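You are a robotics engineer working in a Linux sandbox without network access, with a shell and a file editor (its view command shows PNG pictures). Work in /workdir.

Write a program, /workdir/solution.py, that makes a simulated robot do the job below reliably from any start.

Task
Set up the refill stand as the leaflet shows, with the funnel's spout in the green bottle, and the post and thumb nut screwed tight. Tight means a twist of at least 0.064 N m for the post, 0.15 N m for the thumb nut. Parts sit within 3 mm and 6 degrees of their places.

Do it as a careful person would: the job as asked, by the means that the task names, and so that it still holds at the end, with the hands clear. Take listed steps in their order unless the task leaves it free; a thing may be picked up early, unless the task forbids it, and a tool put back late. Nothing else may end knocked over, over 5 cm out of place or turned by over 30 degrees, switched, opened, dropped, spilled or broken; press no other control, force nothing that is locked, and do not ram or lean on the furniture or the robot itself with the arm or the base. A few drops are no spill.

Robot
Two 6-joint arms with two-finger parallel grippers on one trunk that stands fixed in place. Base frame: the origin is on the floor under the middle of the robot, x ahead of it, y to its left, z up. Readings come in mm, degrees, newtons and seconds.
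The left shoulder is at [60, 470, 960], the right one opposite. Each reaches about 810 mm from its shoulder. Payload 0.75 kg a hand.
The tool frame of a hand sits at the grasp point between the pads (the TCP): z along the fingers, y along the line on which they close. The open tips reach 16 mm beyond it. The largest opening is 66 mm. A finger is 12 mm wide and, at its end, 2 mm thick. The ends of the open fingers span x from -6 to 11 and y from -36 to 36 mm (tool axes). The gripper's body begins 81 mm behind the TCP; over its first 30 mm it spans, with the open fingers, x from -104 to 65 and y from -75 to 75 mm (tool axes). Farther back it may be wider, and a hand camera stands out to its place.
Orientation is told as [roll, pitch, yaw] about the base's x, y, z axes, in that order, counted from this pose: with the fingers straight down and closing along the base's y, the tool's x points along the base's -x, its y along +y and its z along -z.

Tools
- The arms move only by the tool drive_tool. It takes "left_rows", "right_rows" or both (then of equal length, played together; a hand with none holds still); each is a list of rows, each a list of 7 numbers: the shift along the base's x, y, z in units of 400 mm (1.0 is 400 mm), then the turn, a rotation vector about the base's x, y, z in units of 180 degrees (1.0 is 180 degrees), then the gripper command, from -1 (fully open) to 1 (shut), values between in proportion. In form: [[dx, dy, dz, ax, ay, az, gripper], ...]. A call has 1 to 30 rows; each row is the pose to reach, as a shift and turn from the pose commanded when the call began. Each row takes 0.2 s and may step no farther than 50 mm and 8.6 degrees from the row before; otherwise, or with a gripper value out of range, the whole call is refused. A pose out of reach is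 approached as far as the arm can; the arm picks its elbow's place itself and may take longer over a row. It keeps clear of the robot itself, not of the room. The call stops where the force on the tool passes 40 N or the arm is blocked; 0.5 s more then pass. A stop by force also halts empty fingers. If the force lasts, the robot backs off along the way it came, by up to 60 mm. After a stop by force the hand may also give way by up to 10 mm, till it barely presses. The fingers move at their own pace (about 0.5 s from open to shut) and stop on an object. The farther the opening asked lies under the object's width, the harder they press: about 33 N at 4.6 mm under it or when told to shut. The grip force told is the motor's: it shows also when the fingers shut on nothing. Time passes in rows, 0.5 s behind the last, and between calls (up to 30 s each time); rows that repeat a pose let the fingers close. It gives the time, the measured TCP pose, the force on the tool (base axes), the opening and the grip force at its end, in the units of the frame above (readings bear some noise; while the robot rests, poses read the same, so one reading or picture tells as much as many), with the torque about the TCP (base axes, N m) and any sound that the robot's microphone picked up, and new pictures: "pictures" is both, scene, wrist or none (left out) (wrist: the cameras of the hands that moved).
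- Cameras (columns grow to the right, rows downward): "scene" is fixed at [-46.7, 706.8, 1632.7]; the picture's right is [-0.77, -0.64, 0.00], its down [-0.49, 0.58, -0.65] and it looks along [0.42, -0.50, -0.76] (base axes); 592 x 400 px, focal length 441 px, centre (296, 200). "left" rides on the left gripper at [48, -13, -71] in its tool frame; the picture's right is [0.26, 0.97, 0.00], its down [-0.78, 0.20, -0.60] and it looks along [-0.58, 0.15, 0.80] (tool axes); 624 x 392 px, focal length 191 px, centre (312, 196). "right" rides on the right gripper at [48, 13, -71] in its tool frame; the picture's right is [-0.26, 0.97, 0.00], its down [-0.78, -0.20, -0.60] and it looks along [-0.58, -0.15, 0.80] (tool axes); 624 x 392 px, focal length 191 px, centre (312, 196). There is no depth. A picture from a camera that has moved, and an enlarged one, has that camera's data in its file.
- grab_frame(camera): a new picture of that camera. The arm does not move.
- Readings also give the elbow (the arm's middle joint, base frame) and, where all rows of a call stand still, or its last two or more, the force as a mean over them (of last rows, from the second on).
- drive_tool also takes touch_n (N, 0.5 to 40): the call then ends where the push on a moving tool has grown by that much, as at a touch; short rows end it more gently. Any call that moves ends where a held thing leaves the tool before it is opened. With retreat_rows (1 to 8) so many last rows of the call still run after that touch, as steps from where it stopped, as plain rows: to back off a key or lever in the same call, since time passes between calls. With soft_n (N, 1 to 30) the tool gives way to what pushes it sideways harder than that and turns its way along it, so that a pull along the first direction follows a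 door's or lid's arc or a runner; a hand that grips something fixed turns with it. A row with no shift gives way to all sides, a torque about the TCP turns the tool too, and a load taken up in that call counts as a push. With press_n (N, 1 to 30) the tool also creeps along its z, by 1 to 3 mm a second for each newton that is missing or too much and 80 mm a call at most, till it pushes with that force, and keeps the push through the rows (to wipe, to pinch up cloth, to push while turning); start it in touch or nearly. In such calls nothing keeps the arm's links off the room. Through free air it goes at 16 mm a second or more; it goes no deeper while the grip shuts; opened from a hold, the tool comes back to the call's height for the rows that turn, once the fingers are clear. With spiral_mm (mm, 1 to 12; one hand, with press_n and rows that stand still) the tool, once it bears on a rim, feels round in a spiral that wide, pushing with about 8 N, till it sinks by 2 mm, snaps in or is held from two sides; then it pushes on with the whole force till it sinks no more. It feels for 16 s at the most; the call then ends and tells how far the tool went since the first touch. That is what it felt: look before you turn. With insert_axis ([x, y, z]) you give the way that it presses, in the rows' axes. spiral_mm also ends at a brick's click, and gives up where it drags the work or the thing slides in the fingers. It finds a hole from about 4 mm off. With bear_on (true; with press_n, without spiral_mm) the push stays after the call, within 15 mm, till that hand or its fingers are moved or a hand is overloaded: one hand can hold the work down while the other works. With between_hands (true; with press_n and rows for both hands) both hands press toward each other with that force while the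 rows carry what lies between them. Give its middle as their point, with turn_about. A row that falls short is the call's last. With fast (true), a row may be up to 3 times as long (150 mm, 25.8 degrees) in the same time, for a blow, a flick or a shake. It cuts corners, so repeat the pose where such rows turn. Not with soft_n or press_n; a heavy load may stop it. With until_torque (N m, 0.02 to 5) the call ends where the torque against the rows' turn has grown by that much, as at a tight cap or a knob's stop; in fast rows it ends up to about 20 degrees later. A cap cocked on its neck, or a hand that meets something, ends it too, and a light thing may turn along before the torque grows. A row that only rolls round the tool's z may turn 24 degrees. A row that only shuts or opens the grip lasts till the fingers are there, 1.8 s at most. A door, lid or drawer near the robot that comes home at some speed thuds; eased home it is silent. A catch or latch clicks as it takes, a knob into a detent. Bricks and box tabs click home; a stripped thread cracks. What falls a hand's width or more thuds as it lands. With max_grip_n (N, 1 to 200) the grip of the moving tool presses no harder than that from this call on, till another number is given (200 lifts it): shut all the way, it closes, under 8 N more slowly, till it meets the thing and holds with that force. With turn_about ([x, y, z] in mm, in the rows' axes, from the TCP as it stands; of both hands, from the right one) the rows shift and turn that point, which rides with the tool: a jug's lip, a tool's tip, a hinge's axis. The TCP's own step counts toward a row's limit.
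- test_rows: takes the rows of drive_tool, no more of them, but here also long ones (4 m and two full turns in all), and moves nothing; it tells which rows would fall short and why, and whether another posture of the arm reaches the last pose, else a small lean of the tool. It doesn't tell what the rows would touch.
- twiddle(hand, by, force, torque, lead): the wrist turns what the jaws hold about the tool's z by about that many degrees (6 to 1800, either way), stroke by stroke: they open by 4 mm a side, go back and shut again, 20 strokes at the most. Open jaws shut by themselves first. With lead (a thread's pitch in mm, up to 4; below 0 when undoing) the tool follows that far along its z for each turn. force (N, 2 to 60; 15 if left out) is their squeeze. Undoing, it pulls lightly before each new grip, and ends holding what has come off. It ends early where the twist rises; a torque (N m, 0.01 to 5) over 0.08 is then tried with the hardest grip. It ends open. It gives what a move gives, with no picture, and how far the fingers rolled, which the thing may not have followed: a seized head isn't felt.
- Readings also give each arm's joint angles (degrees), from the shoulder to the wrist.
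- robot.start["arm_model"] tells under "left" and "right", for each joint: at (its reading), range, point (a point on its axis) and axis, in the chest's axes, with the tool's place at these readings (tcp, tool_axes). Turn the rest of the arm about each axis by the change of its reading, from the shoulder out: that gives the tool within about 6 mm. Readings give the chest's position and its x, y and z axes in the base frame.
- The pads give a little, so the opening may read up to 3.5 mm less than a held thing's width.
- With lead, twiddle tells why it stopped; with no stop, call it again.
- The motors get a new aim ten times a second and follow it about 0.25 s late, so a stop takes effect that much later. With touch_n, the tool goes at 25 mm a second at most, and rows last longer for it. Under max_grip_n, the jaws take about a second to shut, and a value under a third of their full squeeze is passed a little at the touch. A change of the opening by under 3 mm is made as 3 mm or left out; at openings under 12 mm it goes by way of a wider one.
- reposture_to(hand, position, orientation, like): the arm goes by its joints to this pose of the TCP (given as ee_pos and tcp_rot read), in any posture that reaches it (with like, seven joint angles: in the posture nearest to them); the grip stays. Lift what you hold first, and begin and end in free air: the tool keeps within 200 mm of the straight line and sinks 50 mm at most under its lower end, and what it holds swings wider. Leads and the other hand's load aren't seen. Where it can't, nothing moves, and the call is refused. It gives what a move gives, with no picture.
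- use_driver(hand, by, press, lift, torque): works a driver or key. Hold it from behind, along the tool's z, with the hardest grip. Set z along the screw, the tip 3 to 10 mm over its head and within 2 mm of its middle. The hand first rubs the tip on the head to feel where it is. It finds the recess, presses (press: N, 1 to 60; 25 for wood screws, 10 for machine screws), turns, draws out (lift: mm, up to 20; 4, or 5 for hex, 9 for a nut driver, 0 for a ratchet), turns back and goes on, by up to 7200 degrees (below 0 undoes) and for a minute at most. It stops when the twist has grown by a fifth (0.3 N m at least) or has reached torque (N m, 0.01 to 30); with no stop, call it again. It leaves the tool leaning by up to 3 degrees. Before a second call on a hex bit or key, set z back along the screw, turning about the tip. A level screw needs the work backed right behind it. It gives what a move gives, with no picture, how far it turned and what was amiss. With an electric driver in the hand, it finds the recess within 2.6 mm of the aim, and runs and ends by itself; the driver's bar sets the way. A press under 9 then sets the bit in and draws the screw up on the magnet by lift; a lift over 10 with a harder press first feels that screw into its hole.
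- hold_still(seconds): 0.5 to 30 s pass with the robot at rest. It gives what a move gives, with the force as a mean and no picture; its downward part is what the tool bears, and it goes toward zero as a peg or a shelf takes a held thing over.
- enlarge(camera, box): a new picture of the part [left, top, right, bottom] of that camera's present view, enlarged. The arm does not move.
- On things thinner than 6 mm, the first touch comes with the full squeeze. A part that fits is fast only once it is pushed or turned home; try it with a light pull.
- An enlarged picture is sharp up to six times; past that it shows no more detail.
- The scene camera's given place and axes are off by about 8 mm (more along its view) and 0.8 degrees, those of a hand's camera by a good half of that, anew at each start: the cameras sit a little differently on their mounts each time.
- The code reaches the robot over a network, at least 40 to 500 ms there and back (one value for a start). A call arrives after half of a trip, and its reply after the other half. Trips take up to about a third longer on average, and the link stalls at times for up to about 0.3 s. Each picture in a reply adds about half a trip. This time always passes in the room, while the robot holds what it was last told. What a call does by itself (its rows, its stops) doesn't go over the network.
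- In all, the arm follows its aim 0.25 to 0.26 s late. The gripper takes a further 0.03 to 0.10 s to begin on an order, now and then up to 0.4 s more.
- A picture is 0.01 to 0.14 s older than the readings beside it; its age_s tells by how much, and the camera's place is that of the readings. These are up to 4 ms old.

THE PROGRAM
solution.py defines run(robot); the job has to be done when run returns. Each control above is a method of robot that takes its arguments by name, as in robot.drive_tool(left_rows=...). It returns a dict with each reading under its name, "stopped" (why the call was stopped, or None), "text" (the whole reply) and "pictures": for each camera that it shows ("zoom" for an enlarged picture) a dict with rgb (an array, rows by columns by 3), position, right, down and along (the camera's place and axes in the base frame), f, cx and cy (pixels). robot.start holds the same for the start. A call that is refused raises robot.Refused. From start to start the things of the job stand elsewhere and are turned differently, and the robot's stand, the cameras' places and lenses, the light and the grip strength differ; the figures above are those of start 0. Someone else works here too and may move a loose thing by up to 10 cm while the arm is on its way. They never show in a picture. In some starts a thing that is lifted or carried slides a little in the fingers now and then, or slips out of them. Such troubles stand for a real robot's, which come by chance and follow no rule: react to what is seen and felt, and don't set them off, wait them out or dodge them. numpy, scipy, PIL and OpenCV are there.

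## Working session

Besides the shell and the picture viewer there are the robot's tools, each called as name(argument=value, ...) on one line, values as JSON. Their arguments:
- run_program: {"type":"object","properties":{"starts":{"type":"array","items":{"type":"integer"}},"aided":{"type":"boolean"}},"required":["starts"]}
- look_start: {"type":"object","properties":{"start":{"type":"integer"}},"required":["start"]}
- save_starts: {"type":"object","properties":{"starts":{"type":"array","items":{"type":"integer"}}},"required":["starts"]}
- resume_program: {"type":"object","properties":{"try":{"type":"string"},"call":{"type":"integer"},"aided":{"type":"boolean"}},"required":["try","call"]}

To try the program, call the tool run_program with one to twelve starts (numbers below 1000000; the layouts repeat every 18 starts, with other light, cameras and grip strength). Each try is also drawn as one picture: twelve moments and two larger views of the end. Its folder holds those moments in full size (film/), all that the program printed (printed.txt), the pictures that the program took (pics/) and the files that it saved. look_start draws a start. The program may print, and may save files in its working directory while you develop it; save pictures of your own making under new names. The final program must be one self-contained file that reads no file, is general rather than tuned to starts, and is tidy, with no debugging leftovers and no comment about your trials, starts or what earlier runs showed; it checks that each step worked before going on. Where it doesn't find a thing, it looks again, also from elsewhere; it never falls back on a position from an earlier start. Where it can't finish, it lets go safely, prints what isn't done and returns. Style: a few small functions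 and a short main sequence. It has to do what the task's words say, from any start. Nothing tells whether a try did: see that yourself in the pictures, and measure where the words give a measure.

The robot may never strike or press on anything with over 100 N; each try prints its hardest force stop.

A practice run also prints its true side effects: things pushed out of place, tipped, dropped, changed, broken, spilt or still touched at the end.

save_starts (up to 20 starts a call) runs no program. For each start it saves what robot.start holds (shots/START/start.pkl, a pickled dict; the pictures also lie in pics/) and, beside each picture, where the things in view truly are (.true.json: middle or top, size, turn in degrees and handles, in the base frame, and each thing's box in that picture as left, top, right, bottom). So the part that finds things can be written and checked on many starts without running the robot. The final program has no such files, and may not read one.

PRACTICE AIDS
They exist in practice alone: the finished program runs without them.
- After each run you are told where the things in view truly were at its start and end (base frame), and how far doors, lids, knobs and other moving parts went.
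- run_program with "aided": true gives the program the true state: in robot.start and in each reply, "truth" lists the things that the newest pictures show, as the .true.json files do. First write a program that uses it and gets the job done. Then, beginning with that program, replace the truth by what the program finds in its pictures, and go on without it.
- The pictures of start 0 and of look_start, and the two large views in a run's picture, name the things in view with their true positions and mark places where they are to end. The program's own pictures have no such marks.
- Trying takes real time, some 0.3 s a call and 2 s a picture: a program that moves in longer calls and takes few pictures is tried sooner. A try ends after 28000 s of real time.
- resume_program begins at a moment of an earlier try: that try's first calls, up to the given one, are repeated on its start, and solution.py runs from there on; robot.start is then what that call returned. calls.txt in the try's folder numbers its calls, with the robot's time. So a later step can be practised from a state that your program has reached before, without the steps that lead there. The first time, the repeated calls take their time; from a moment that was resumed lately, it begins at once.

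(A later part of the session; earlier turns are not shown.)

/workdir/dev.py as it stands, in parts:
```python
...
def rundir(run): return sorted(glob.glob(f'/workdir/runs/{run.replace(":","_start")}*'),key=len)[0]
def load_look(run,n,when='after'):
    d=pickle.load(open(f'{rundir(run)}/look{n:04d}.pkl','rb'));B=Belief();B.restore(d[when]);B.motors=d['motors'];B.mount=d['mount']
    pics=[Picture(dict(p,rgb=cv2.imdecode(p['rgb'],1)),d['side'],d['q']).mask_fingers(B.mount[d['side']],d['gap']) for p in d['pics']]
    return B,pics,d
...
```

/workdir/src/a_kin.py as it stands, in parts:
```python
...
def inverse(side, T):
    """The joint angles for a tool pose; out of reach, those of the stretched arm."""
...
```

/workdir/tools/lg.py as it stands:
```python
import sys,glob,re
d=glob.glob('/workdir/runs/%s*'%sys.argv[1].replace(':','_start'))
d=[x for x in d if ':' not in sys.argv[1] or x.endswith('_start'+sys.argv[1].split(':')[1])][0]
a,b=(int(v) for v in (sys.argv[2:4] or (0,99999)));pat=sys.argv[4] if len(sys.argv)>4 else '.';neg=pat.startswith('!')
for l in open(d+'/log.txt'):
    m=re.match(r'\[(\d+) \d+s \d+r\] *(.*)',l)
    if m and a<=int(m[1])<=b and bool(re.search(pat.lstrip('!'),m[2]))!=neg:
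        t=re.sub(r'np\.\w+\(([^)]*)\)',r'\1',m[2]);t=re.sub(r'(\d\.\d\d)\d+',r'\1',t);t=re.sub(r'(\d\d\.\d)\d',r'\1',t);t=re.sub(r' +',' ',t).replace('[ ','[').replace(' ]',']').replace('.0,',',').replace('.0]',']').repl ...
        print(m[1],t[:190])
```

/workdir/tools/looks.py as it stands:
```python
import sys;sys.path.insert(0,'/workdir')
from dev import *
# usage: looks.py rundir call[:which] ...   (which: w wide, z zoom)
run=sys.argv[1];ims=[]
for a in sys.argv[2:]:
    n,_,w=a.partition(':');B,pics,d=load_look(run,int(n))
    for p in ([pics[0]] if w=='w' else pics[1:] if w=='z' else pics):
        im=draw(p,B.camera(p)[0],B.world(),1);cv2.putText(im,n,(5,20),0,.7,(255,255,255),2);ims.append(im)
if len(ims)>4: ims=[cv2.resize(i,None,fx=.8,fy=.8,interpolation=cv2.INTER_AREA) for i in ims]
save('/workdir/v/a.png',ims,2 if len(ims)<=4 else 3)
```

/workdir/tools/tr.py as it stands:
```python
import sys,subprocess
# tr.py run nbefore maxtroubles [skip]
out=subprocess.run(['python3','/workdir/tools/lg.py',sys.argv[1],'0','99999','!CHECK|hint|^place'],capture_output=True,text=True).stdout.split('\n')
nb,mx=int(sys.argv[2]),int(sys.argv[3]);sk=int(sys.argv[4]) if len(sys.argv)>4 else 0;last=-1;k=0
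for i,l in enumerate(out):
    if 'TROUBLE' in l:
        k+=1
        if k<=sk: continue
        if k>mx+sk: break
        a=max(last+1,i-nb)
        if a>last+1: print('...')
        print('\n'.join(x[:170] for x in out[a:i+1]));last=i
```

```bash
cd /workdir && python3 tools/lg.py 024:40 505 536 '!CHECK|hint' | cut -c1-170; python3 tools/tr.py 024:40 22 2 5
```

```text
507 look right {postB:.77 foot:.84 funnel:.73 sleeve:.82 ringarm:.73 post:.64}
507 seen [-1.95 0.4 19] 4.81
511 look right {postB:.77 foot:.84 funnel:.77 sleeve:.83 ringarm:.76 post:.67}
519 lined up 1.03 [-0.35 0.41 19.8] 1.77
520 down [1.18 0.49 18.3] [-14.9, -12, 18.7]
521 down [4.68 1.76 14.3] [-10.1, -7.1, 13.8]
522 down [6.03 2.07 13.3] [-4.7, -3.9, 12.3]
525 look right {funnelB:.77 postB:.78 foot:.84 funnel:.71 sleeve:.83 ringarm:.74 post:.71}
525 seen [-1.75 0.19 17.6] 3.92
529 look right {funnelB:.67 postB:.80 foot:.84 strainer:.56 funnel:.77 sleeve:.82 ringarm:.72 post:.29}
531 lined up 0.46 [0.01 0.29 19.7] 1.63
532 down [3.91 1.8 9.95] [-6.7, -4.5, 9.3]
533 down [8.34 2.95 2.25] [-1.5, 1.2, 6.5]
534 down [8.14 3.34 -5.35] [3.8, 5.5, 1.6]
...
637 look right {funnelB:.79 postB:.77 foot:.79 cup:.73 bottle:.69 strainer:.52 sleeve:.81 thumbnut:.80 post:.70 ringarm:.76}
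640 steady 4.59
645 look left {funnelB:.51 postB:.78 foot:.81 cup:.79 bottle:.69 strainer:.38 funnel:.34 sleeve:.81 thumbnut:.79 ringarm:.77}
650 look left {funnelB:.67 postB:.80 foot:.82 cup:.81 bottle:.74 strainer:.15 funnel:.15 sleeve:.74 thumbnut:.81 ringarm:.80}
658 look left {funnelB:.36 postB:.80 foot:.76 cup:.72 bottle:.72 sleeve:.82 thumbnut:.50 ringarm:.81}
658 ring miss 18.4
664 look right {funnelB:.56 postB:.75 foot:.79 cup:.68 bottle:.41 strainer:.36 funnel:.79 lid:.22 sleeve:.73 thumbnut:.81 ringarm:.27}
668 regrip 1.82 [-0.66 0.91 8.19]
671 stroke True 149.1 [0.34 0.04 0.] [0.11, 0.37, 0]
676 look left {postB:.64 foot:.64 cup:.79 bottle:.57 sleeve:.34 thumbnut:.71 ringarm:.29}
676 ring miss 18.5
682 look right {funnelB:.50 postB:.74 foot:.68 cup:.31 bottle:.64 strainer:.57 funnel:.77 lid:.05 sleeve:.48 thumbnut:.79 ringarm:.29}
686 regrip 0.31 [-0.66 0.93 7.2]
689 stroke True 148.9 [0.46 -0.53 0.] [0.24, 0.32, 0.02]
694 look left {postB:.58 foot:.68 cup:.78 bottle:.69 sleeve:.42 thumbnut:.62 ringarm:.30}
694 ring miss 18.5
700 look right {funnelB:.57 postB:.74 foot:.69 cup:.45 bottle:.61 strainer:.44 funnel:.70 lid:.14 sleeve:.27 thumbnut:.79 ringarm:.21}
704 regrip 1.43 [-0.66 0.94 6.4]
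707 stroke True 149.3 [0.66 -0.34 0.] [0.08, 0.56, 0]
712 look left {postB:.55 foot:.77 cup:.76 bottle:.72 sleeve:.47 thumbnut:.81 ringarm:.30}
712 ring miss 18.5
714 STOPPED drive_tool stopped in row 1 (left hand): the held thing left the tool; the commanded pose is now the measured one
714 TROUBLE the left arm was stopped None
732 review thumb nut {funnelB:.77 postB:.75 foot:.78 cup:.57 bottle:.54 strainer:.52 funnel:.77 lid:.67 sleeve:.78 thumbnut:.67 post:.81 ringarm:.34}
732 find thumb nut [0.46 0.45 0.45 0.44] 0.67
732 thumb nut err [-5.23 5.65 0.72] tilt 0.4/0 yaw 45.8/149.0 [426, -123, 925] @ 732
732 ring arm err [-25.7 53.2 1.1] tilt 1.1/2 yaw 59.1/-14.0 [469, -133, 898] @ 732
732 STEP screw thumb nut
737 look right {funnelB:.85 postB:.76 foot:.75 cup:.73 bottle:.76 strainer:.47 funnel:.79 sleeve:.81 thumbnut:.77 post:.77 ringarm:.50}
743 look right {funnelB:.85 postB:.76 foot:.79 cup:.72 bottle:.71 strainer:.52 sleeve:.80 thumbnut:.78 post:.76 ringarm:.42}
745 steady 4.63
750 look left {funnelB:.43 postB:.63 foot:.76 cup:.82 bottle:.73 strainer:.40 funnel:.41 sleeve:.81 thumbnut:.78 ringarm:.20}
750 again ring arm 0.33
750 TROUBLE the ring arm is not where it was ring arm
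```

```bash
cd /workdir && python3 tools/lg.py 024:40 470 506 '!CHECK|hint' | cut -c1-150; python3 tools/looks.py 024:40 499:z 507:z 525:z 543:z
```

```text
472 look right {funnelB:.73 postB:.78 foot:.76 strainer:.50 lid:.43 sleeve:.67 ringarm:.76 thumbnut:.61}
480 look right {funnelB:.71 postB:.80 foot:.75 strainer:.55 lid:.49 sleeve:.72 ringarm:.76 thumbnut:.59}
488 look right {funnelB:.76 postB:.79 foot:.79 strainer:.48 lid:.46 ringarm:.78 thumbnut:.56}
488 in hand [3.68 -0.26 26.9] [-0. 0. -1.] 26.5
488 place 3.01
492 look right {postB:.76 foot:.84 funnel:.65 sleeve:.81 ringarm:.75 post:.71}
496 look right {postB:.76 foot:.83 sleeve:.81 ringarm:.74 post:.75}
500 lined up 0.31 [-0.11 0.28 50.7] 0.47
501 down [1.15 0.34 36.6] [0.7, 0.7, 0.7]
502 down [1.59 0.38 27] [-2, -0.5, 11.9]
503 down [1.89 0.44 25.1] [-5.1, -5.8, 19.1]
504 down [2.25 0.48 24.8] [-7.2, -6.2, 20.8]Traceback (most recent call last):
  File "/workdir/tools/looks.py", line 6, in <module>
    n,_,w=a.partition(':');B,pics,d=load_look(run,int(n))
                                    ~~~~~~~~~^^^^^^^^^^^^
  File "/workdir/dev.py", line 37, in load_look
    d=pickle.load(open(f'{rundir(run)}/look{n:04d}.pkl','rb'));B=Belief();B.restore(d[when]);B.motors=d['motors'];B.mount=d['mount']
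                  ~~~~^^^^^^^^^^^^^^^^^^^^^^^^^^^^^^^^^^^^^^^
FileNotFoundError: [Errno 2] No such file or directory: '/workdir/runs/024_start40/look0499.pkl'
```

```bash
cd /workdir && python3 tools/looks.py 024:40 496:z 507:z 525:z 543:z
```

```text
(no output)
```

View /workdir/v/a.png

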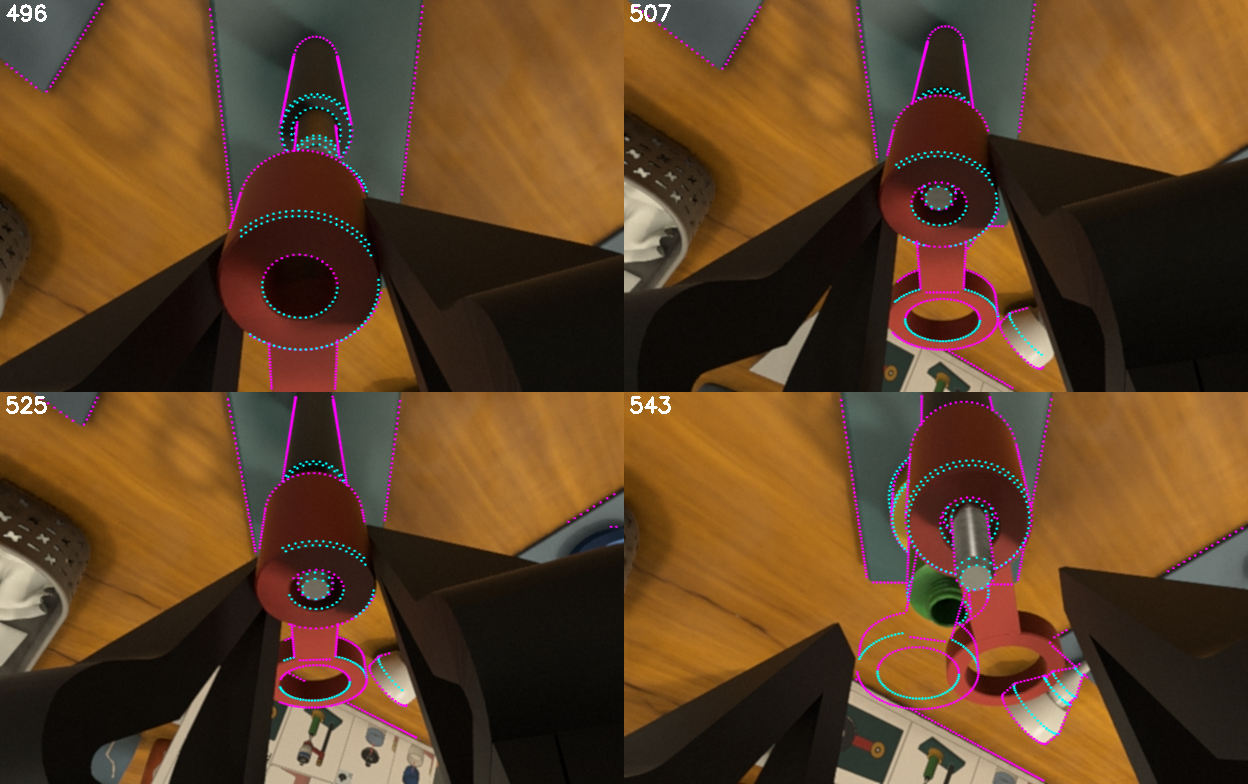

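```bash
cd /workdir && sed -i "s/'!CHECK|hint|^place'/'!CHECK|hint|^place|^look|^shove'/" tools/tr.py; python3 tools/tr.py 024:42 10 5
```

```text
...
38 sleeve err [3.8 0.17 -0.07] tilt 0.4/0 yaw 3.3/-81.0 [421, -344, 815] @ 38
38 ring arm err [4.71 -1. -0.58] tilt 4.5/5 yaw -39.5/-40.0 [302, -418, 769] @ 38
38 thumb nut err [3.3 -0.4 -0.17] tilt 0.0/0 yaw 10.9/34.0 [255, -247, 763] @ 38
39 STEP position foot
39 awkward 0.00
39 foot err [3.03 0.45 -0.3] tilt 0.4/0 yaw 90.8/91.0 [364, -51, 765] @ 39
40 STEP mount post
40 sits post [-145.5 -40.1 -13.9] 0.64 -171.1
40 plan post (5.63, 'right') 0.00 12 None
55 STOPPED drive_tool stopped in row 8 (right hand): the held thing left the tool; the commanded pose is now the measured one
55 TROUBLE the right arm was stopped None
...
384 seen [1.53 0.1 -1.97] 0.38
390 sits bottle [1.45 0.26 -1.54] 0.39 81.2
390 bottle err [4.24 1.19 0.25] tilt 0.0/0 yaw -46.9/-13.0 [365, -29, 810] @ 390
390 foot err [4.7 1.46 -0.45] tilt 0.3/0 yaw 86.7/87.0 [364, -56, 765] @ 390
391 STEP mount ring arm
391 sits ring arm [-288.0 76.2 -126.7] 5.11 -126.5
391 plan ring arm (6.01, 'right') 0.00 28 None
411 in hand [2.13 -0.07 28.6] [-0. -0. -1.] 26.4
412 STOPPED drive_tool stopped in row 14 (right hand): the held thing left the tool; the commanded pose is now the measured one
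412 SOUND heard: thud
412 TROUBLE the right arm was stopped None
...
532 thumb nut err [3.89 1.3 1.83] tilt 0.4/0 yaw -166.4/-152.0 [362, -106, 928] @ 532
532 foot err [3.78 1.8 -0.45] tilt 0.3/0 yaw 87.0/87.0 [365, -56, 765] @ 532
533 STEP screw thumb nut
544 steady 2.89
563 ring miss -0.31
569 regrip 0.60 [-0.93 0.91 7.97]
572 stroke True 149.1 [0.34 -0.32 0.] [-0.09, 0.05, 0.02]
573 SOUND heard: thud
577 ring miss -0.81
587 regrip 0.98 [-0.95 0.9 6.75]
589 TROUBLE the thumb nut is not gripped thumb nut
607 review thumb nut {funnelB:.76 postB:.77 foot:.75 cup:.67 bottle:.72 strainer:.60 funnel:.71 lid:.74 sleeve:.83 thumbnut:.37 post:.82 ringarm:.73}
607 find thumb nut [0.48 0.48 0.45 0.43] 0.59
607 thumb nut err [-40.7 -54.3 134.9] tilt 26.8/90 yaw 83.5/-32.0 [407, -49, 780] @ 607
607 STEP mount thumb nut
607 sits thumb nut [-2.89 5.37 -11.9] 26.6 -4.00
607 plan thumb nut (6.60, 'right') 10.0 28 None
612 again thumb nut 0.74
617 again thumb nut 0.81
620 TROUBLE the thumb nut is not gripped thumb nut
635 review thumb nut {funnelB:.76 postB:.78 foot:.76 cup:.58 bottle:.72 strainer:.61 funnel:.75 lid:.74 sleeve:.82 post:.74 ringarm:.70 thumbnut:.37}
635 find thumb nut [] 0.72
635 thumb nut err [-39.3 -53. 105.3] tilt 46.6/90 yaw 97.6/-32.0 [407, -49, 780] @ 635
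635 STEP mount thumb nut
635 sits thumb nut [0.69 6.16 -40] 46.3 10.6
635 plan thumb nut (18.4, 'right') 30.0 28 None
640 again thumb nut 0.76
647 short by [-13.0 7.48 5.08 -0.02 -0.21 -0.05]
647 TROUBLE something is in the way of the right hand None
```

```bash
cd /workdir && python3 tools/lg.py 024:42 500 590 '!CHECK|hint' | cut -c1-150 | grep -v "look left" | tail -28; ls runs/024_start42/look05[3-9]*; sed -n '570,576p' runs/024_start42/calls.txt | cut -c1-200
```

```text
507 lined up 0.58 [0.17 0.55 13.8] 0.46
508 down [0.01 -0.56 4.84] [-1.5, -1.5, 11.6]
509 down [0.56 -1.3 0.18] [-1, -2.9, 13]
512 look right {funnelB:.76 postB:.79 foot:.83 cup:.72 bottle:.76 strainer:.75 funnel:.68 lid:.75 sleeve:.82 thumbnut:.59 ringarm:.79}
512 again thumb nut 0.76
512 seen [-0.61 2.24 4.45] 10.4
516 look right {funnelB:.74 postB:.81 foot:.80 cup:.71 bottle:.78 strainer:.75 funnel:.73 lid:.67 sleeve:.82 thumbnut:.83 ringarm:.78}
522 lined up 0.48 [0.29 -0.17 8.29] 1.31
523 down [0.56 -2.92 -0.31] [-4.2, -5.9, 6.8]
526 look right {funnelB:.73 postB:.80 foot:.82 cup:.76 bottle:.78 strainer:.66 funnel:.74 lid:.70 sleeve:.81 thumbnut:.80 ringarm:.77}
526 seen [-0.61 0.52 2.74] 2.03
532 look right {funnelB:.74 postB:.79 foot:.83 cup:.79 bottle:.76 funnel:.73 lid:.67 sleeve:.82 thumbnut:.82 post:.73 ringarm:.82}
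532 sits thumb nut [-0.86 1.18 2.33] 0.29 106.6
532 thumb nut err [3.89 1.3 1.83] tilt 0.4/0 yaw -166.4/-152.0 [362, -106, 928] @ 532
532 foot err [3.78 1.8 -0.45] tilt 0.3/0 yaw 87.0/87.0 [365, -56, 765] @ 532
533 STEP screw thumb nut
537 look right {funnelB:.78 postB:.79 foot:.82 cup:.77 strainer:.64 sleeve:.79 thumbnut:.81 post:.79 ringarm:.82}
542 look right {funnelB:.79 postB:.80 foot:.83 cup:.76 bottle:.65 strainer:.70 sleeve:.82 thumbnut:.82 post:.71 ringarm:.79}
544 steady 2.89
563 ring miss -0.31
566 look right {funnelB:.47 postB:.78 foot:.84 cup:.76 bottle:.80 strainer:.38 funnel:.12 lid:.61 sleeve:.82 thumbnut:.82 ringarm:.73}
569 regrip 0.60 [-0.93 0.91 7.97]
572 stroke True 149.1 [0.34 -0.32 0.] [-0.09, 0.05, 0.02]
573 SOUND heard: thud
577 ring miss -0.81
583 look right {funnelB:.49 postB:.78 foot:.80 cup:.77 bottle:.77 strainer:.42 funnel:.19 lid:.59 sleeve:.82 thumbnut:.18 ringarm:.76}
587 regrip 0.98 [-0.95 0.9 6.75]
589 TROUBLE the thumb nut is not gripped thumb nut
runs/024_start42/look0532.pkl
runs/024_start42/look0537.pkl
runs/024_start42/look0542.pkl
runs/024_start42/look0549.pkl
runs/024_start42/look0554.pkl
runs/024_start42/look0563.pkl
runs/024_start42/look0566.pkl
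runs/024_start42/look0577.pkl
runs/024_start42/look0583.pkl
570 751.6 s drive_tool
571 752.7 s hold_still
572 756.3 s drive_tool
573 757.8 s drive_tool
574 761.5 s drive_tool
575 762.6 s hold_still
576 762.7 s grab_frame
```

```bash
cd /workdir && python3 tools/looks.py 024:42 563:z 566:z 577:w 583:z
```

```text
(no output)
```

View /workdir/v/a.png

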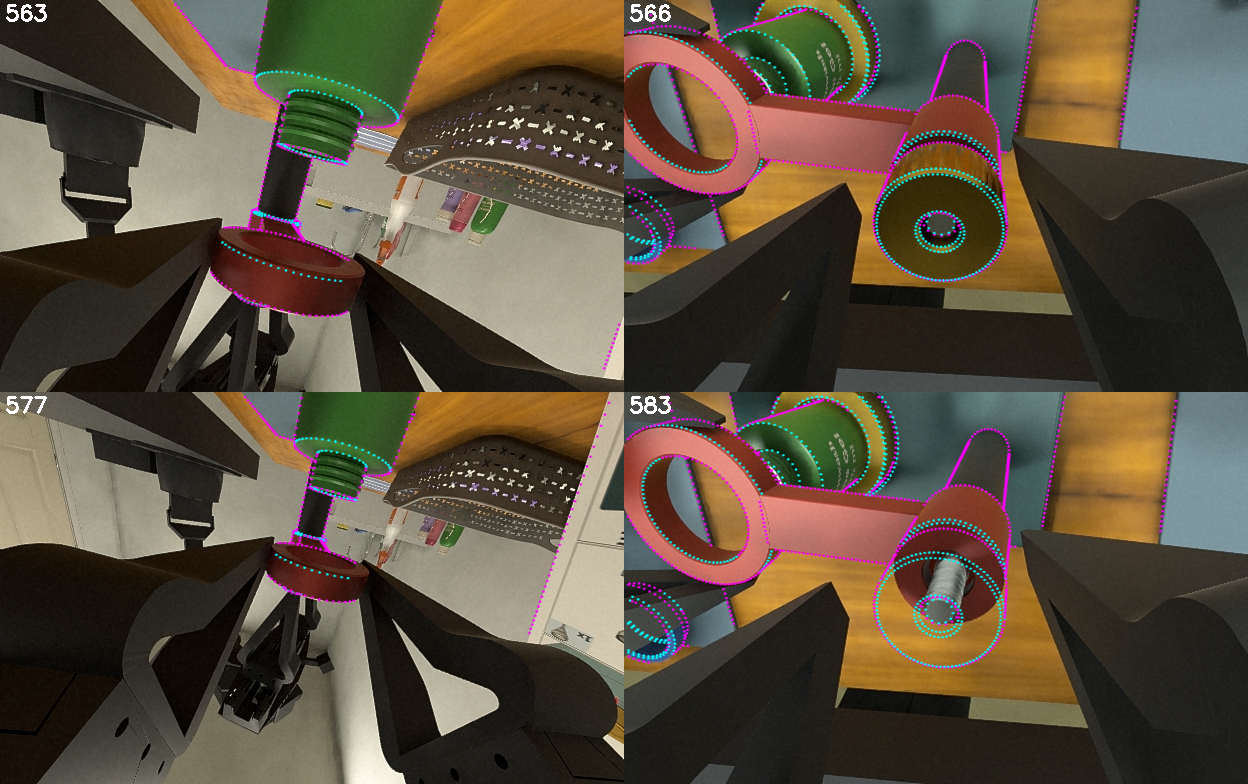

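```bash
cd /workdir && python3 tools/tr.py 024:43 14 4 | grep -v " err " | cut -c1-150
```

```text
...
135 seen [499.5 -53.6 749.5] 47.5
157 pushed 4 24 25.5 [483.8 -37.2 749.6] 48.4
160 seen [485.4 -42.2 749.6] 42.7
183 STOPPED drive_tool stopped in row 4 (left hand): the arm was blocked (hand on something outside); the commanded pose is now the measured one
185 pushed 15 36 22.9 [472.4 -59.7 749.4] 45.6
188 seen [472.4 -59.7 749.4] 45.6
208 pushed 15 12 20.5 [460.0 -80.3 749.7] 48.4
211 seen [456.5 -77.7 749.6] 51.6
211 awkward 0.00
212 STEP mount post
212 sits post [-4.62 -173.6 -13.4] 0.38 -139.5
212 plan post (6.21, 'right') 0.00 12 None
219 short by [-10.2 -12.8 -2.35 -0.3 0.45 -1.26]
219 TROUBLE something is in the way of the right hand None
...
237 plan post (6.46, 'right') 10.0 12 None
259 in hand [18.3 -2.1 143.2] [-0.14 0.01 -0.99] 11.5
275 lined up 0.43 [0.36 0.22 12.8] 0.50
276 down [-0.08 -1.11 0.7] [-1, -2.4, 8.6]
277 down [1.15 -0.81 -0.07] [-3.6, -4.8, 12]
280 seen [-0.82 -0.09 0.75] 0.32
286 sits post [-0.64 0.2 -0.04] 0.29 -126.4
287 STEP screw post
310 regrip 0.40 [-0.25 -0.08 4.36]
313 stroke False 98.3 [0.01 0.05 0.] [0.2, -0.2, 0.01]
322 regrip 0.58 [-0.22 -0.06 3.99]
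342 twist [0. 0.07 0.01 0. 0.02 0.06 0. 0.07 0.03]
347 TROUBLE the post is not tight None
...
528 down [12.4 2.09 83.6] [0.5, -0.1, 0.9]
529 down [12.5 1.97 77.2] [2.1, 1.3, 0.9]
530 down [13.3 1.28 70.9] [1.5, 0.8, 1.9]
531 down [13.4 2. 64.4] [0.6, 2, 1]
532 down [13.4 0.42 58] [0.8, 0.6, 1.2]
533 down [14.4 0.83 50.2] [1.6, 1.8, 1]
534 down [16.4 -0.57 43.9] [1.9, 1.7, 2.1]
535 down [14.6 -1.48 33.2] [3.3, 2.2, 1.6]
536 down [16.6 -0.93 24.5] [1.6, 1.5, 1.2]
537 down [16.9 -2.62 13.3] [1.7, 0.4, 0.2]
538 down [20.0 -1.08 3.58] [4.6, 1.6, 7.1]
539 down [26.7 -0.55 4.08] [4.9, 2.8, 10]
542 seen [23.5 0.88 2.08] 8.23
548 again sleeve 0.32
548 TROUBLE the sleeve is not where it was sleeve
563 review sleeve {funnelB:.77 postB:.80 foot:.73 cup:.78 strainer:.60 lid:.74 sleeve:.21 ringarm:.80 funnel:.78 post:.77}
563 find sleeve [0.55 0.52 0.47 0.43] 0.78
563 STEP mount sleeve
563 sits sleeve [71.0 -11.0 11.2] 90.0 114.4
563 plan sleeve (12.2, 'left') 75.0 22 None
570 short by [-6.27 19.0 0.36 0.49 0.49 0.43]
570 TROUBLE something is in the way of the left hand None
```

```bash
cd /workdir && python3 tools/tr.py 024:45 12 1 | grep -v " err " | cut -c1-150;  python3 tools/tr.py 024:67 8 2 | cut -c1-150; python3 tools/tr.py 024:53 7 4 | grep -v " err "| cut -c1-150
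```

```text
...
515 seen [-1.02 -0.58 7.53] 28.5
527 lined up 2.08 [0.73 -1.92 9.96] 3.44
528 down [1.73 -1.82 2.67] [2.8, -6, 6.7]
529 down [2.06 -1.65 2.57] [2.3, -6.1, 9.9]
532 seen [-0.31 -1.67 1.16] 3.06
538 sits thumb nut [-3.09 -3.17 1.27] 1.41 -125.5
539 STEP screw thumb nut
544 again thumb nut 0.78
554 steady 3.88
559 again ring arm 0.33
559 TROUBLE the ring arm is not where it was ring arm
...
39 ring arm err [-6.02 -4.8 -0.38] tilt 7.3/6 yaw 100.0/101.0 [444, -447, 771] @ 39
39 thumb nut err [-7.1 -3.75 -1.68] tilt 17.9/21 yaw 3.1/-39.0 [377, -461, 761] @ 39
40 STEP position foot
62 pushed 9 65 66.1 [434.1 -141.0 750] -91.3
65 seen [434.7 -147.5 750.1] -91.8
89 pushed 9 65 64.4 [396.0 -133.0 750.2] -111.8
92 seen [396.5 -139.0 750.2] -113.0
100 again foot 0.12
100 TROUBLE the foot is not where it was foot
...
139 again foot 0.85
139 seen [418.5 -150.0 750] -121.3
147 again foot 0.80
159 STOPPED drive_tool stopped in row 3 (right hand): the arm was blocked (hand on something outside); the commanded pose is now the measured one
161 pushed 9 36 35.5 [399.1 -129.2 749.8] -131.8
164 seen [399.1 -129.2 749.8] -131.8
183 pushed 0 50 58.6 [416.0 -164.5 748.9] -149.5
186 again foot 0.08
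186 TROUBLE the foot is not where it was foot
...
88 STEP position foot
112 pushed 1 65 68.2 [431.1 -59.0 749.3] -2.13
115 seen [426.7 -61.2 748.8] -6.16
137 pushed 8 65 70.8 [417.2 -17.6 748.8] 15.8
140 again foot 0.36
140 TROUBLE the foot is not where it was foot
...
414 sits sleeve [-1.74 0.35 0.53] 0.31 56.6
415 STEP mount cup
415 sits cup [159.9 281.9 -1.11] 0.77 -55.6
415 plan cup (17.2, 'left') 10.0 58 None
431 STOPPED drive_tool stopped in row 5 (left hand): the held thing left the tool; the commanded pose is now the measured one
431 TROUBLE the left arm was stopped None
...
581 aside [330. -185. 756.] None
581 aside [300. 295. 756.] None
581 aside [450. 295. 756.] None
581 aside [270. 40. 750.] None
581 aside [270. -125. 750.] None
581 aside [300. 190. 756.] None
581 aside [330. -185. 756.] None
581 TROUBLE no hand can bring the thumb nut to its place thumb nut
...
597 find funnel [0.38 0.36 0.36 0.34] 0.50
597 find thumb nut [0.41 0.39 0.36 0.35] 0.50
597 STEP mount thumb nut
597 sits thumb nut [51.1 254.3 -158.5] 100.6 139.2
597 plan thumb nut (21, 'left') 75.0 28 None
602 again thumb nut 0.39
602 TROUBLE the thumb nut is not where it was thumb nut
```

```bash
cd /workdir && python3 tools/lg.py 024:43 213 222 | cut -c1-190; python3 tools/lg.py 024:43 564 572 | cut -c1-190; python3 tools/lg.py 024:43 580 720 'short|plan'| cut -c1-190;  python3 tools/lg.py 024:43 500 530 '!look' | cut -c1-190; sed -n 1,50p dev.py | cut -c1-220
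```

```text
218 look right {postB:.83 foot:.83 post:.77 sleeve:.79}
219 short by [-10.2 -12.8 -2.35 -0.3 0.45 -1.26]
219 TROUBLE something is in the way of the right hand None
220 CHECKPOINT trouble 220
569 look left {funnelB:.86 foot:.72 cup:.80 strainer:.59 lid:.58 sleeve:.79}
570 short by [-6.27 19.0 0.36 0.49 0.49 0.43]
570 TROUBLE something is in the way of the left hand None
571 CHECKPOINT trouble 571
585 plan sleeve (12.2, 'left') 75.0 22 None
592 short by [2.77 15.2 -2.44 1.61 -0.32 0.99]
608 plan sleeve (12.2, 'left') 75.0 22 None
615 short by [4.85 14.3 -2.8 1.63 -0.61 1.26]
631 plan sleeve (12.2, 'left') 75.0 22 None
638 short by [3.8 14.4 -3.64 1.74 -0.65 0.78]
654 plan sleeve (12.2, 'left') 75.0 22 None
661 short by [4.9 15.2 -3.19 1.98 -0.58 1.05]
677 plan sleeve (12.2, 'left') 75.0 22 None
684 short by [3.49 14.9 -2.59 1.66 -0.68 1.16]
700 plan sleeve (12.2, 'left') 75.0 22 None
707 short by [4.57 14.7 -2.06 1.84 -0.71 1.28]
500 lined up 1.42 [-0.04 -1.34 148.3] 13.9
501 down [5.05 -2.63 146.1] [-2.2, 1.2, 6.3]
502 down [8.19 -1.9 144.7] [-2.3, 2.6, 8.7]
503 down [10.5 -0.36 143.9] [-1.2, 1.8, 9.3]
506 seen [11.0 -2.3 145.8] 12.2
518 lined up 0.84 [-0.1 -0.38 146.9] 8.86
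519 down [1.78 -0.85 136.9] [2.1, 1.6, 1.8]
520 down [3.85 0.63 126.9] [4.8, 2.5, 1.4]
521 down [5.81 2.37 117.6] [4.1, 2.4, 1.6]
522 down [7.5 3.25 111.4] [1, 1.7, 0.2]
523 down [8.03 3.32 106.9] [0.9, 0.6, 0.8]
524 down [8.39 3.07 102.4] [1.1, 0.8, 1.3]
525 down [9.58 3.04 97.6] [1.6, 2.3, 1]
526 down [10.5 2.79 92.6] [1.3, 1.2, 0.3]
527 down [10.9 1.72 88] [1.7, 0.6, 2.1]
528 down [12.4 2.09 83.6] [0.5, -0.1, 0.9]
529 down [12.5 1.97 77.2] [2.1, 1.3, 0.9]
530 down [13.3 1.28 70.9] [1.5, 0.8, 1.9]
import pickle,sys,json,glob,time
for _f in sorted(glob.glob('/workdir/src/*.py')): exec(compile(open(_f).read(),_f,'exec'))
np.set_printoptions(precision=2,suppress=True,linewidth=170)
SH={'stand foot':'foot','spacer sleeve':'sleeve','ring arm':'ring arm','bottle cup':'cup','refill bottle':'bottle','funnel lid':'lid','thumb nut':'thumb nut','post board':'post board','funnel board':'funnel board','funne
def truth_pose(t):
    if 'leaflet' in t['name']:
        R=rz(t['yaw']+90);return pose(np.r_[t['centre'][:2],750]+R@[-94,0,0],R@ry(29))
    R=rz(t['yaw']);off=np.array([43.5 if t['name']=='ring arm' else 0,0,t['size'][2]/2])
    p=np.array(t['centre'])-R@off
    if not t['tilt']: p[2]=t['foot_top_z'][0]
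    return pose(p,R)
def draw(pic,cam,world,sc=2,names=None):
    im=cv2.resize(pic.rgb,None,fx=sc,fy=sc,interpolation=cv2.INTER_CUBIC)
    for n in names or world:
        e,_=visible_edges(pic,cam,n,world)
        for uv,o in zip(pic.pixels(apply(inv(cam)@world[n],e[:,:3])),e[:,9]):
            cv2.circle(im,tuple(((uv+.5)*sc*16-8).round().astype(int).tolist()),10,(255,0,255) if o else (0,255,255),-1,cv2.LINE_AA,4)
    return im
def save(path,ims,cols=2):
    h=max(i.shape[0] for i in ims);w=max(i.shape[1] for i in ims)
    M=np.zeros((h*((len(ims)+cols-1)//cols),w*cols,3),np.uint8)
    for k,i in enumerate(ims): M[k//cols*h:k//cols*h+i.shape[0],k%cols*w:k%cols*w+i.shape[1]]=i
    cv2.imwrite(path,M[...,::-1])
def loadpic(f):
    d=json.load(open(f[:-4]+'.json'));d['rgb']=cv2.imread(f)[...,::-1].copy();return Picture(d)
SURVEY=(18,20,22,23,24,26,29,31,33,34)
def survey_log(s): return pickle.load(open(f'/workdir/runs/013_start{s}/log.pkl','rb'))
def layout(s):
    TR={}
    for f in glob.glob(f'/workdir/shots/{s%18}/pics/*.true.json'):
        d=json.load(open(f));d=d if isinstance(d,list) else d.get('things') or list(d.values())[0]
        for t in d:
            if t['name'] in SH and 'size' in t: TR[SH[t['name']]]=t
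    return TR
def rundir(run): return sorted(glob.glob(f'/workdir/runs/{run.replace(":","_start")}*'),key=len)[0]
def load_look(run,n,when='after'):
    d=pickle.load(open(f'{rundir(run)}/look{n:04d}.pkl','rb'));B=Belief();B.restore(d[when]);B.motors=d['motors'];B.mount=d['mount']
    pics=[Picture(dict(p,rgb=cv2.imdecode(p['rgb'],1)),d['side'],d['q']).mask_fingers(B.mount[d['side']],d['gap']) for p in d['pics']]
    return B,pics,d
def load_views(f):
    d=pickle.load(open(f,'rb'))
    return d,[Picture(dict(p,rgb=cv2.imdecode(p['rgb'],1)),d['side'],p['q']).mask_fingers(d['mount'][d['side']],d['gap']) for p in d['pics']]
def ideal(s,parts=True):
    B=Belief();TR=layout(s)
    for n,t in TR.items():
        if n in BOARDS+('leaflet',) or parts: B.put(n,truth_pose(t),[1]*6)
    for side in SHOULDER: B.motors[side]=inverse(side,parking(side))
    return B
def seat_of(B,name):
    mate,x,z,_=SEATS[name];return B[mate]@pose([x,0,z])
```

```bash
cd /workdir && python3 tools/lg.py 024:43 455 500 '!CHECK' | cut -c1-150; cat > /tmp/t.py <<'EOF'
from dev import *
for n in (220,571,593):
    st=pickle.load(open(rundir('024:43')+'/state%04d.pkl'%n,'rb'))
    for s,a in st['arms'].items(): print(n,s,'q',a['q'],'droop',a['droop'],'slack',a['slack'],'lead',inverse(s,a['sent'])-a['q'])
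EOF
PYTHONPATH=. python3 /tmp/t.py; python3 tools/looks.py 024:43 218:w 569:w
```

```text
456 look right {funnelB:.72 postB:.84 bottle:.66 sleeve:.83 ringarm:.81 funnel:.75}
463 look right {postB:.84 sleeve:.84 ringarm:.81 funnel:.79}
463 in hand [1.15 -1.41 114.4] [0.01 0.01 -1.] 20.7
463 place 2.96
467 look right {postB:.77 foot:.83 sleeve:.86 post:.80}
471 look right {postB:.79 foot:.84 sleeve:.83 post:.81}
479 lined up 0.58 [0.37 -0.32 168.2] 1.13
480 down [4.1 -0.8 162.1] [2.5, 3.3, 2.7]
481 down [7. -0.16 155.7] [2.3, 2.7, 2.3]
482 down [9.72 0.8 153.2] [1, 2.1, 2.7]
483 down [11.7 1.99 150.9] [-0.7, 2.7, 2.7]
484 down [13.0 3.65 146.1] [3, 3.8, 2.4]
485 down [15.8 5.4 145.7] [0.5, 3, 6.1]
488 look right {postB:.85 foot:.85 sleeve:.40 ringarm:.60 post:.76}
488 again sleeve 0.81
488 seen [-0.52 -3.47 146.4] 6.67
492 look right {postB:.83 foot:.85 sleeve:.14 ringarm:.62 post:.47}
492 again sleeve 0.82
500 lined up 1.42 [-0.04 -1.34 148.3] 13.9Traceback (most recent call last):
  File "/tmp/t.py", line 1, in <module>
    from dev import *
  File "/workdir/dev.py", line 2, in <module>
    for _f in sorted(glob.glob('/workdir/src/*.py')): exec(compile(open(_f).read(),_f,'exec'))
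                                                      ~~~~^^^^^^^^^^^^^^^^^^^^^^^^^^^^^^^^^^^^
  File "/workdir/src/a_kin.py", line 6, in <module>
    import cv2
ModuleNotFoundError: No module named 'cv2'
```

View /workdir/v/a.png

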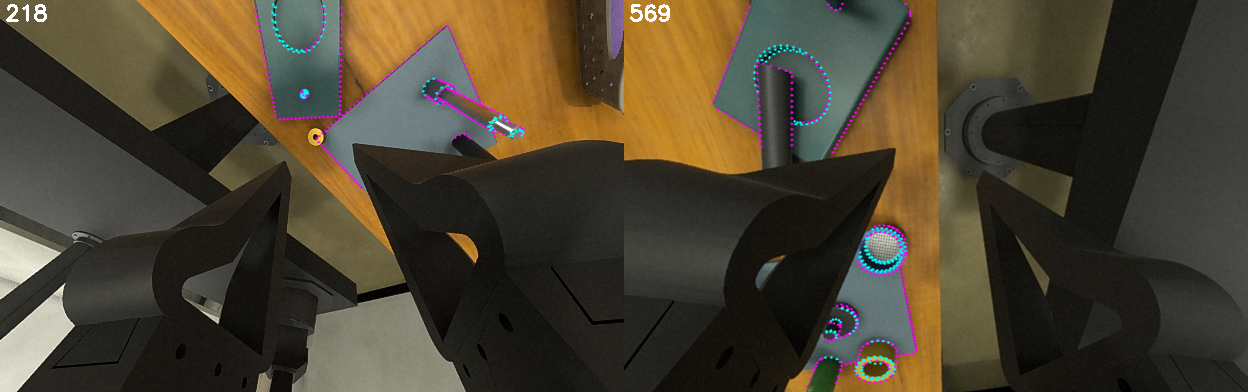

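```bash
cd /workdir && cp /tmp/t.py t.py && python3 t.py; cat > t.py <<'EOF'
from dev import *
for n in (218,569):
    B,pics,d=load_look('024:43',n);print(n,d['q'],B[d['side']][:3,3],B[d['side']][:3,2],B['post'][:3,3],B['sleeve'][:3,3])
EOF
python3 t.py; sed -n '212,220p' runs/024_start43/calls.txt | cut -c1-200; sed -n 60,152p src/a_kin.py
```

```text
220 left q [ -3.07 -22.85 107.4    5.98  94.17   1.97] droop [-14.53 -10.66  10.    -2.74   2.21  -8.97] slack [ 1. -1.  1. -1.  1.  1.] lead [-14.38 -11.26  10.42  -2.96   2.41  -8.92]
220 right q [ 28.04  50.18  36.89  -4.33  93.47 150.22] droop [ 9.54 -6.26 11.56 -2.26 -9.42  4.48] slack [-1.  1. -1. -1. -1. -1.] lead [  8.7  -10.48  20.61  -2.56 -13.74   5.01]
571 left q [ -43.54   58.31   46.08   -8.5    61.01 -108.18] droop [-9.57  0.26  1.6   2.53 -8.49 -4.22] slack [ 1.  1. -1.  1. -1.  1.] lead [ -8.47  -3.54   9.72   2.21 -11.95  -2.77]
571 right q [ -1.44 -26.89 111.05  -3.95  95.1    2.11] droop [21.95 -4.98 -4.24 -1.   12.22 20.27] slack [-1. -1.  1.  1.  1.  1.] lead [21.8  -5.58 -3.82 -0.78 12.42 20.32]
593 left q [ -45.25   48.82   66.3    -6.69   41.56 -106.92] droop [-9.92 -0.44  3.3   3.78 -8.99 -5.66] slack [ 1.  1. -1.  1. -1.  1.] lead [-9.   -0.99  5.32  6.01 -9.69 -6.75]
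593 right q [ -4.82 -30.33 116.88  -3.89  88.09   2.11] droop [24.17 -6.01 -3.88 -2.81 13.39 21.71] slack [-1. -1.  1. -1.  1.  1.] lead [24.02 -6.61 -3.46 -3.03 13.59 21.76]
218 [ 38.73  41.83  38.66   1.67 104.72 163.1 ] [ 464.26 -139.25  997.68] [-0.12  0.04 -0.99] [ 558.86 -228.39  755.25] [ 560.35 -328.89  756.08]
569 [ -54.3    36.72   69.45  -13.47   64.88 -118.48] [348.22   2.78 891.27] [-0.1  -0.29 -0.95] [ 417.17 -122.64  765.73] [469.47 -72.66 776.78]
212 318.4 s hold_still
213 326.3 s drive_tool
214 327.3 s drive_tool
215 332.2 s drive_tool
216 333.3 s hold_still
217 333.4 s grab_frame
218 333.6 s enlarge
219 337.9 s drive_tool
220 339.0 s hold_still
    return pose(-T[:3, :3].T @ T[:3, 3], T[:3, :3].T)


def apply(T, points):
    return np.asarray(points) @ T[:3, :3].T + T[:3, 3]


def shift(T, d):
    return pose(T[:3, 3] + d, T[:3, :3])


def nudge(T, d):
    return pose(T[:3, 3] + d[:3], turn(d[3:]) @ T[:3, :3])


def between(A, B):
    return np.r_[B[:3, 3] - A[:3, 3], Rot.from_matrix(B[:3, :3] @ A[:3, :3].T).as_rotvec(degrees=True)]


def carry(J, lever):
    """The motions J (six rows) as they are felt at the end of a lever."""
    return np.vstack([J[:3] + np.radians(np.cross(J[3:].T, lever)).T, J[3:]])


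def bearing(v):
    return np.degrees(np.arctan2(v[1], v[0]))


def angle(a, b):
    return np.degrees(np.arccos(np.clip(a @ b / norm(a) / norm(b), -1, 1)))


def swing(a, b):
    """The least turn that takes direction a to b."""
    axis = np.cross(a, b)
    return turn(axis / (norm(axis) + 1e-12) * angle(a, b))


def wrap(a):
    return (a + 180) % 360 - 180


def aim(azimuth, tilt=0):
    """A tool that points down, its fingers swung by tilt toward azimuth and its camera on the other side."""
    return rz(azimuth) @ ry(180 - tilt)


def links(side, q):
    """The elbow's and the wrist's places, the tool's pose and the joints' axes."""
    base = rz(q[0])
    elbow = SHOULDER[side] + base @ ry(q[1] + BEND)[:, 2] * UPPER
    fore = base @ ry(q[1] + q[2])
    wrist = elbow + fore[:, 2] * FORE
    rolled = fore @ rz(q[3])
    R = rolled @ ry(q[4]) @ rz(q[5])
    axes = np.array([UP, base[:, 1], base[:, 1], fore[:, 2], rolled[:, 1], R[:, 2]])
    return elbow, wrist, pose(wrist + R[:, 2] * HAND, R), axes


def forward(side, q):
    return links(side, q)[2]


def jacobian(side, q):
    """The tool's motion per degree of each joint, and the share of the arm's weight that each joint bears."""
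    elbow, wrist, T, axes = links(side, q)
    pivots = np.array([SHOULDER[side], SHOULDER[side], elbow, wrist, wrist, wrist])
    masses = np.array([(SHOULDER[side] + elbow) / 2, (elbow + wrist) / 2, wrist + T[:3, 2] * 80])
    levers = np.array([(masses[k:] - p).sum(0) for k, p in zip((0, 0, 1, 2, 2, 2), pivots)])
    load = (np.cross(UP, levers) * axes).sum(1) / 600
    return np.hstack([np.radians(np.cross(axes, T[:3, 3] - pivots)), axes]).T, load


def bending(side, q, direction):
    """For each newton pushed in this direction: how far the soft joints give, and the tool with them."""
    J = jacobian(side, q)[0][:3]
    bend = np.degrees(J.T @ direction) / 1000 / STIFFNESS
    return bend, direction @ J @ bend


def inverse(side, T):
    """The joint angles for a tool pose; out of reach, those of the stretched arm."""
    w = T[:3, 3] - T[:3, 2] * HAND - SHOULDER[side]
    c = np.clip((w @ w - UPPER ** 2 - FORE ** 2) / (2 * UPPER * FORE), -1, 1)
    bend = np.arccos(c)
    lean = np.arctan2(np.hypot(w[0], w[1]), w[2]) - np.arctan2(FORE * np.sin(bend), UPPER + FORE * c)
    q = np.degrees([np.arctan2(w[1], w[0]), lean, bend]) + [0, -BEND, BEND]
    M = (rz(q[0]) @ ry(q[1] + q[2])).T @ T[:3, :3]
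    wrist = np.arctan2(M[1, 2], M[0, 2]), np.arccos(np.clip(M[2, 2], -1, 1)), np.arctan2(M[2, 1], -M[2, 0])
    return np.r_[q, np.degrees(wrist)]


def leeway(q):
```

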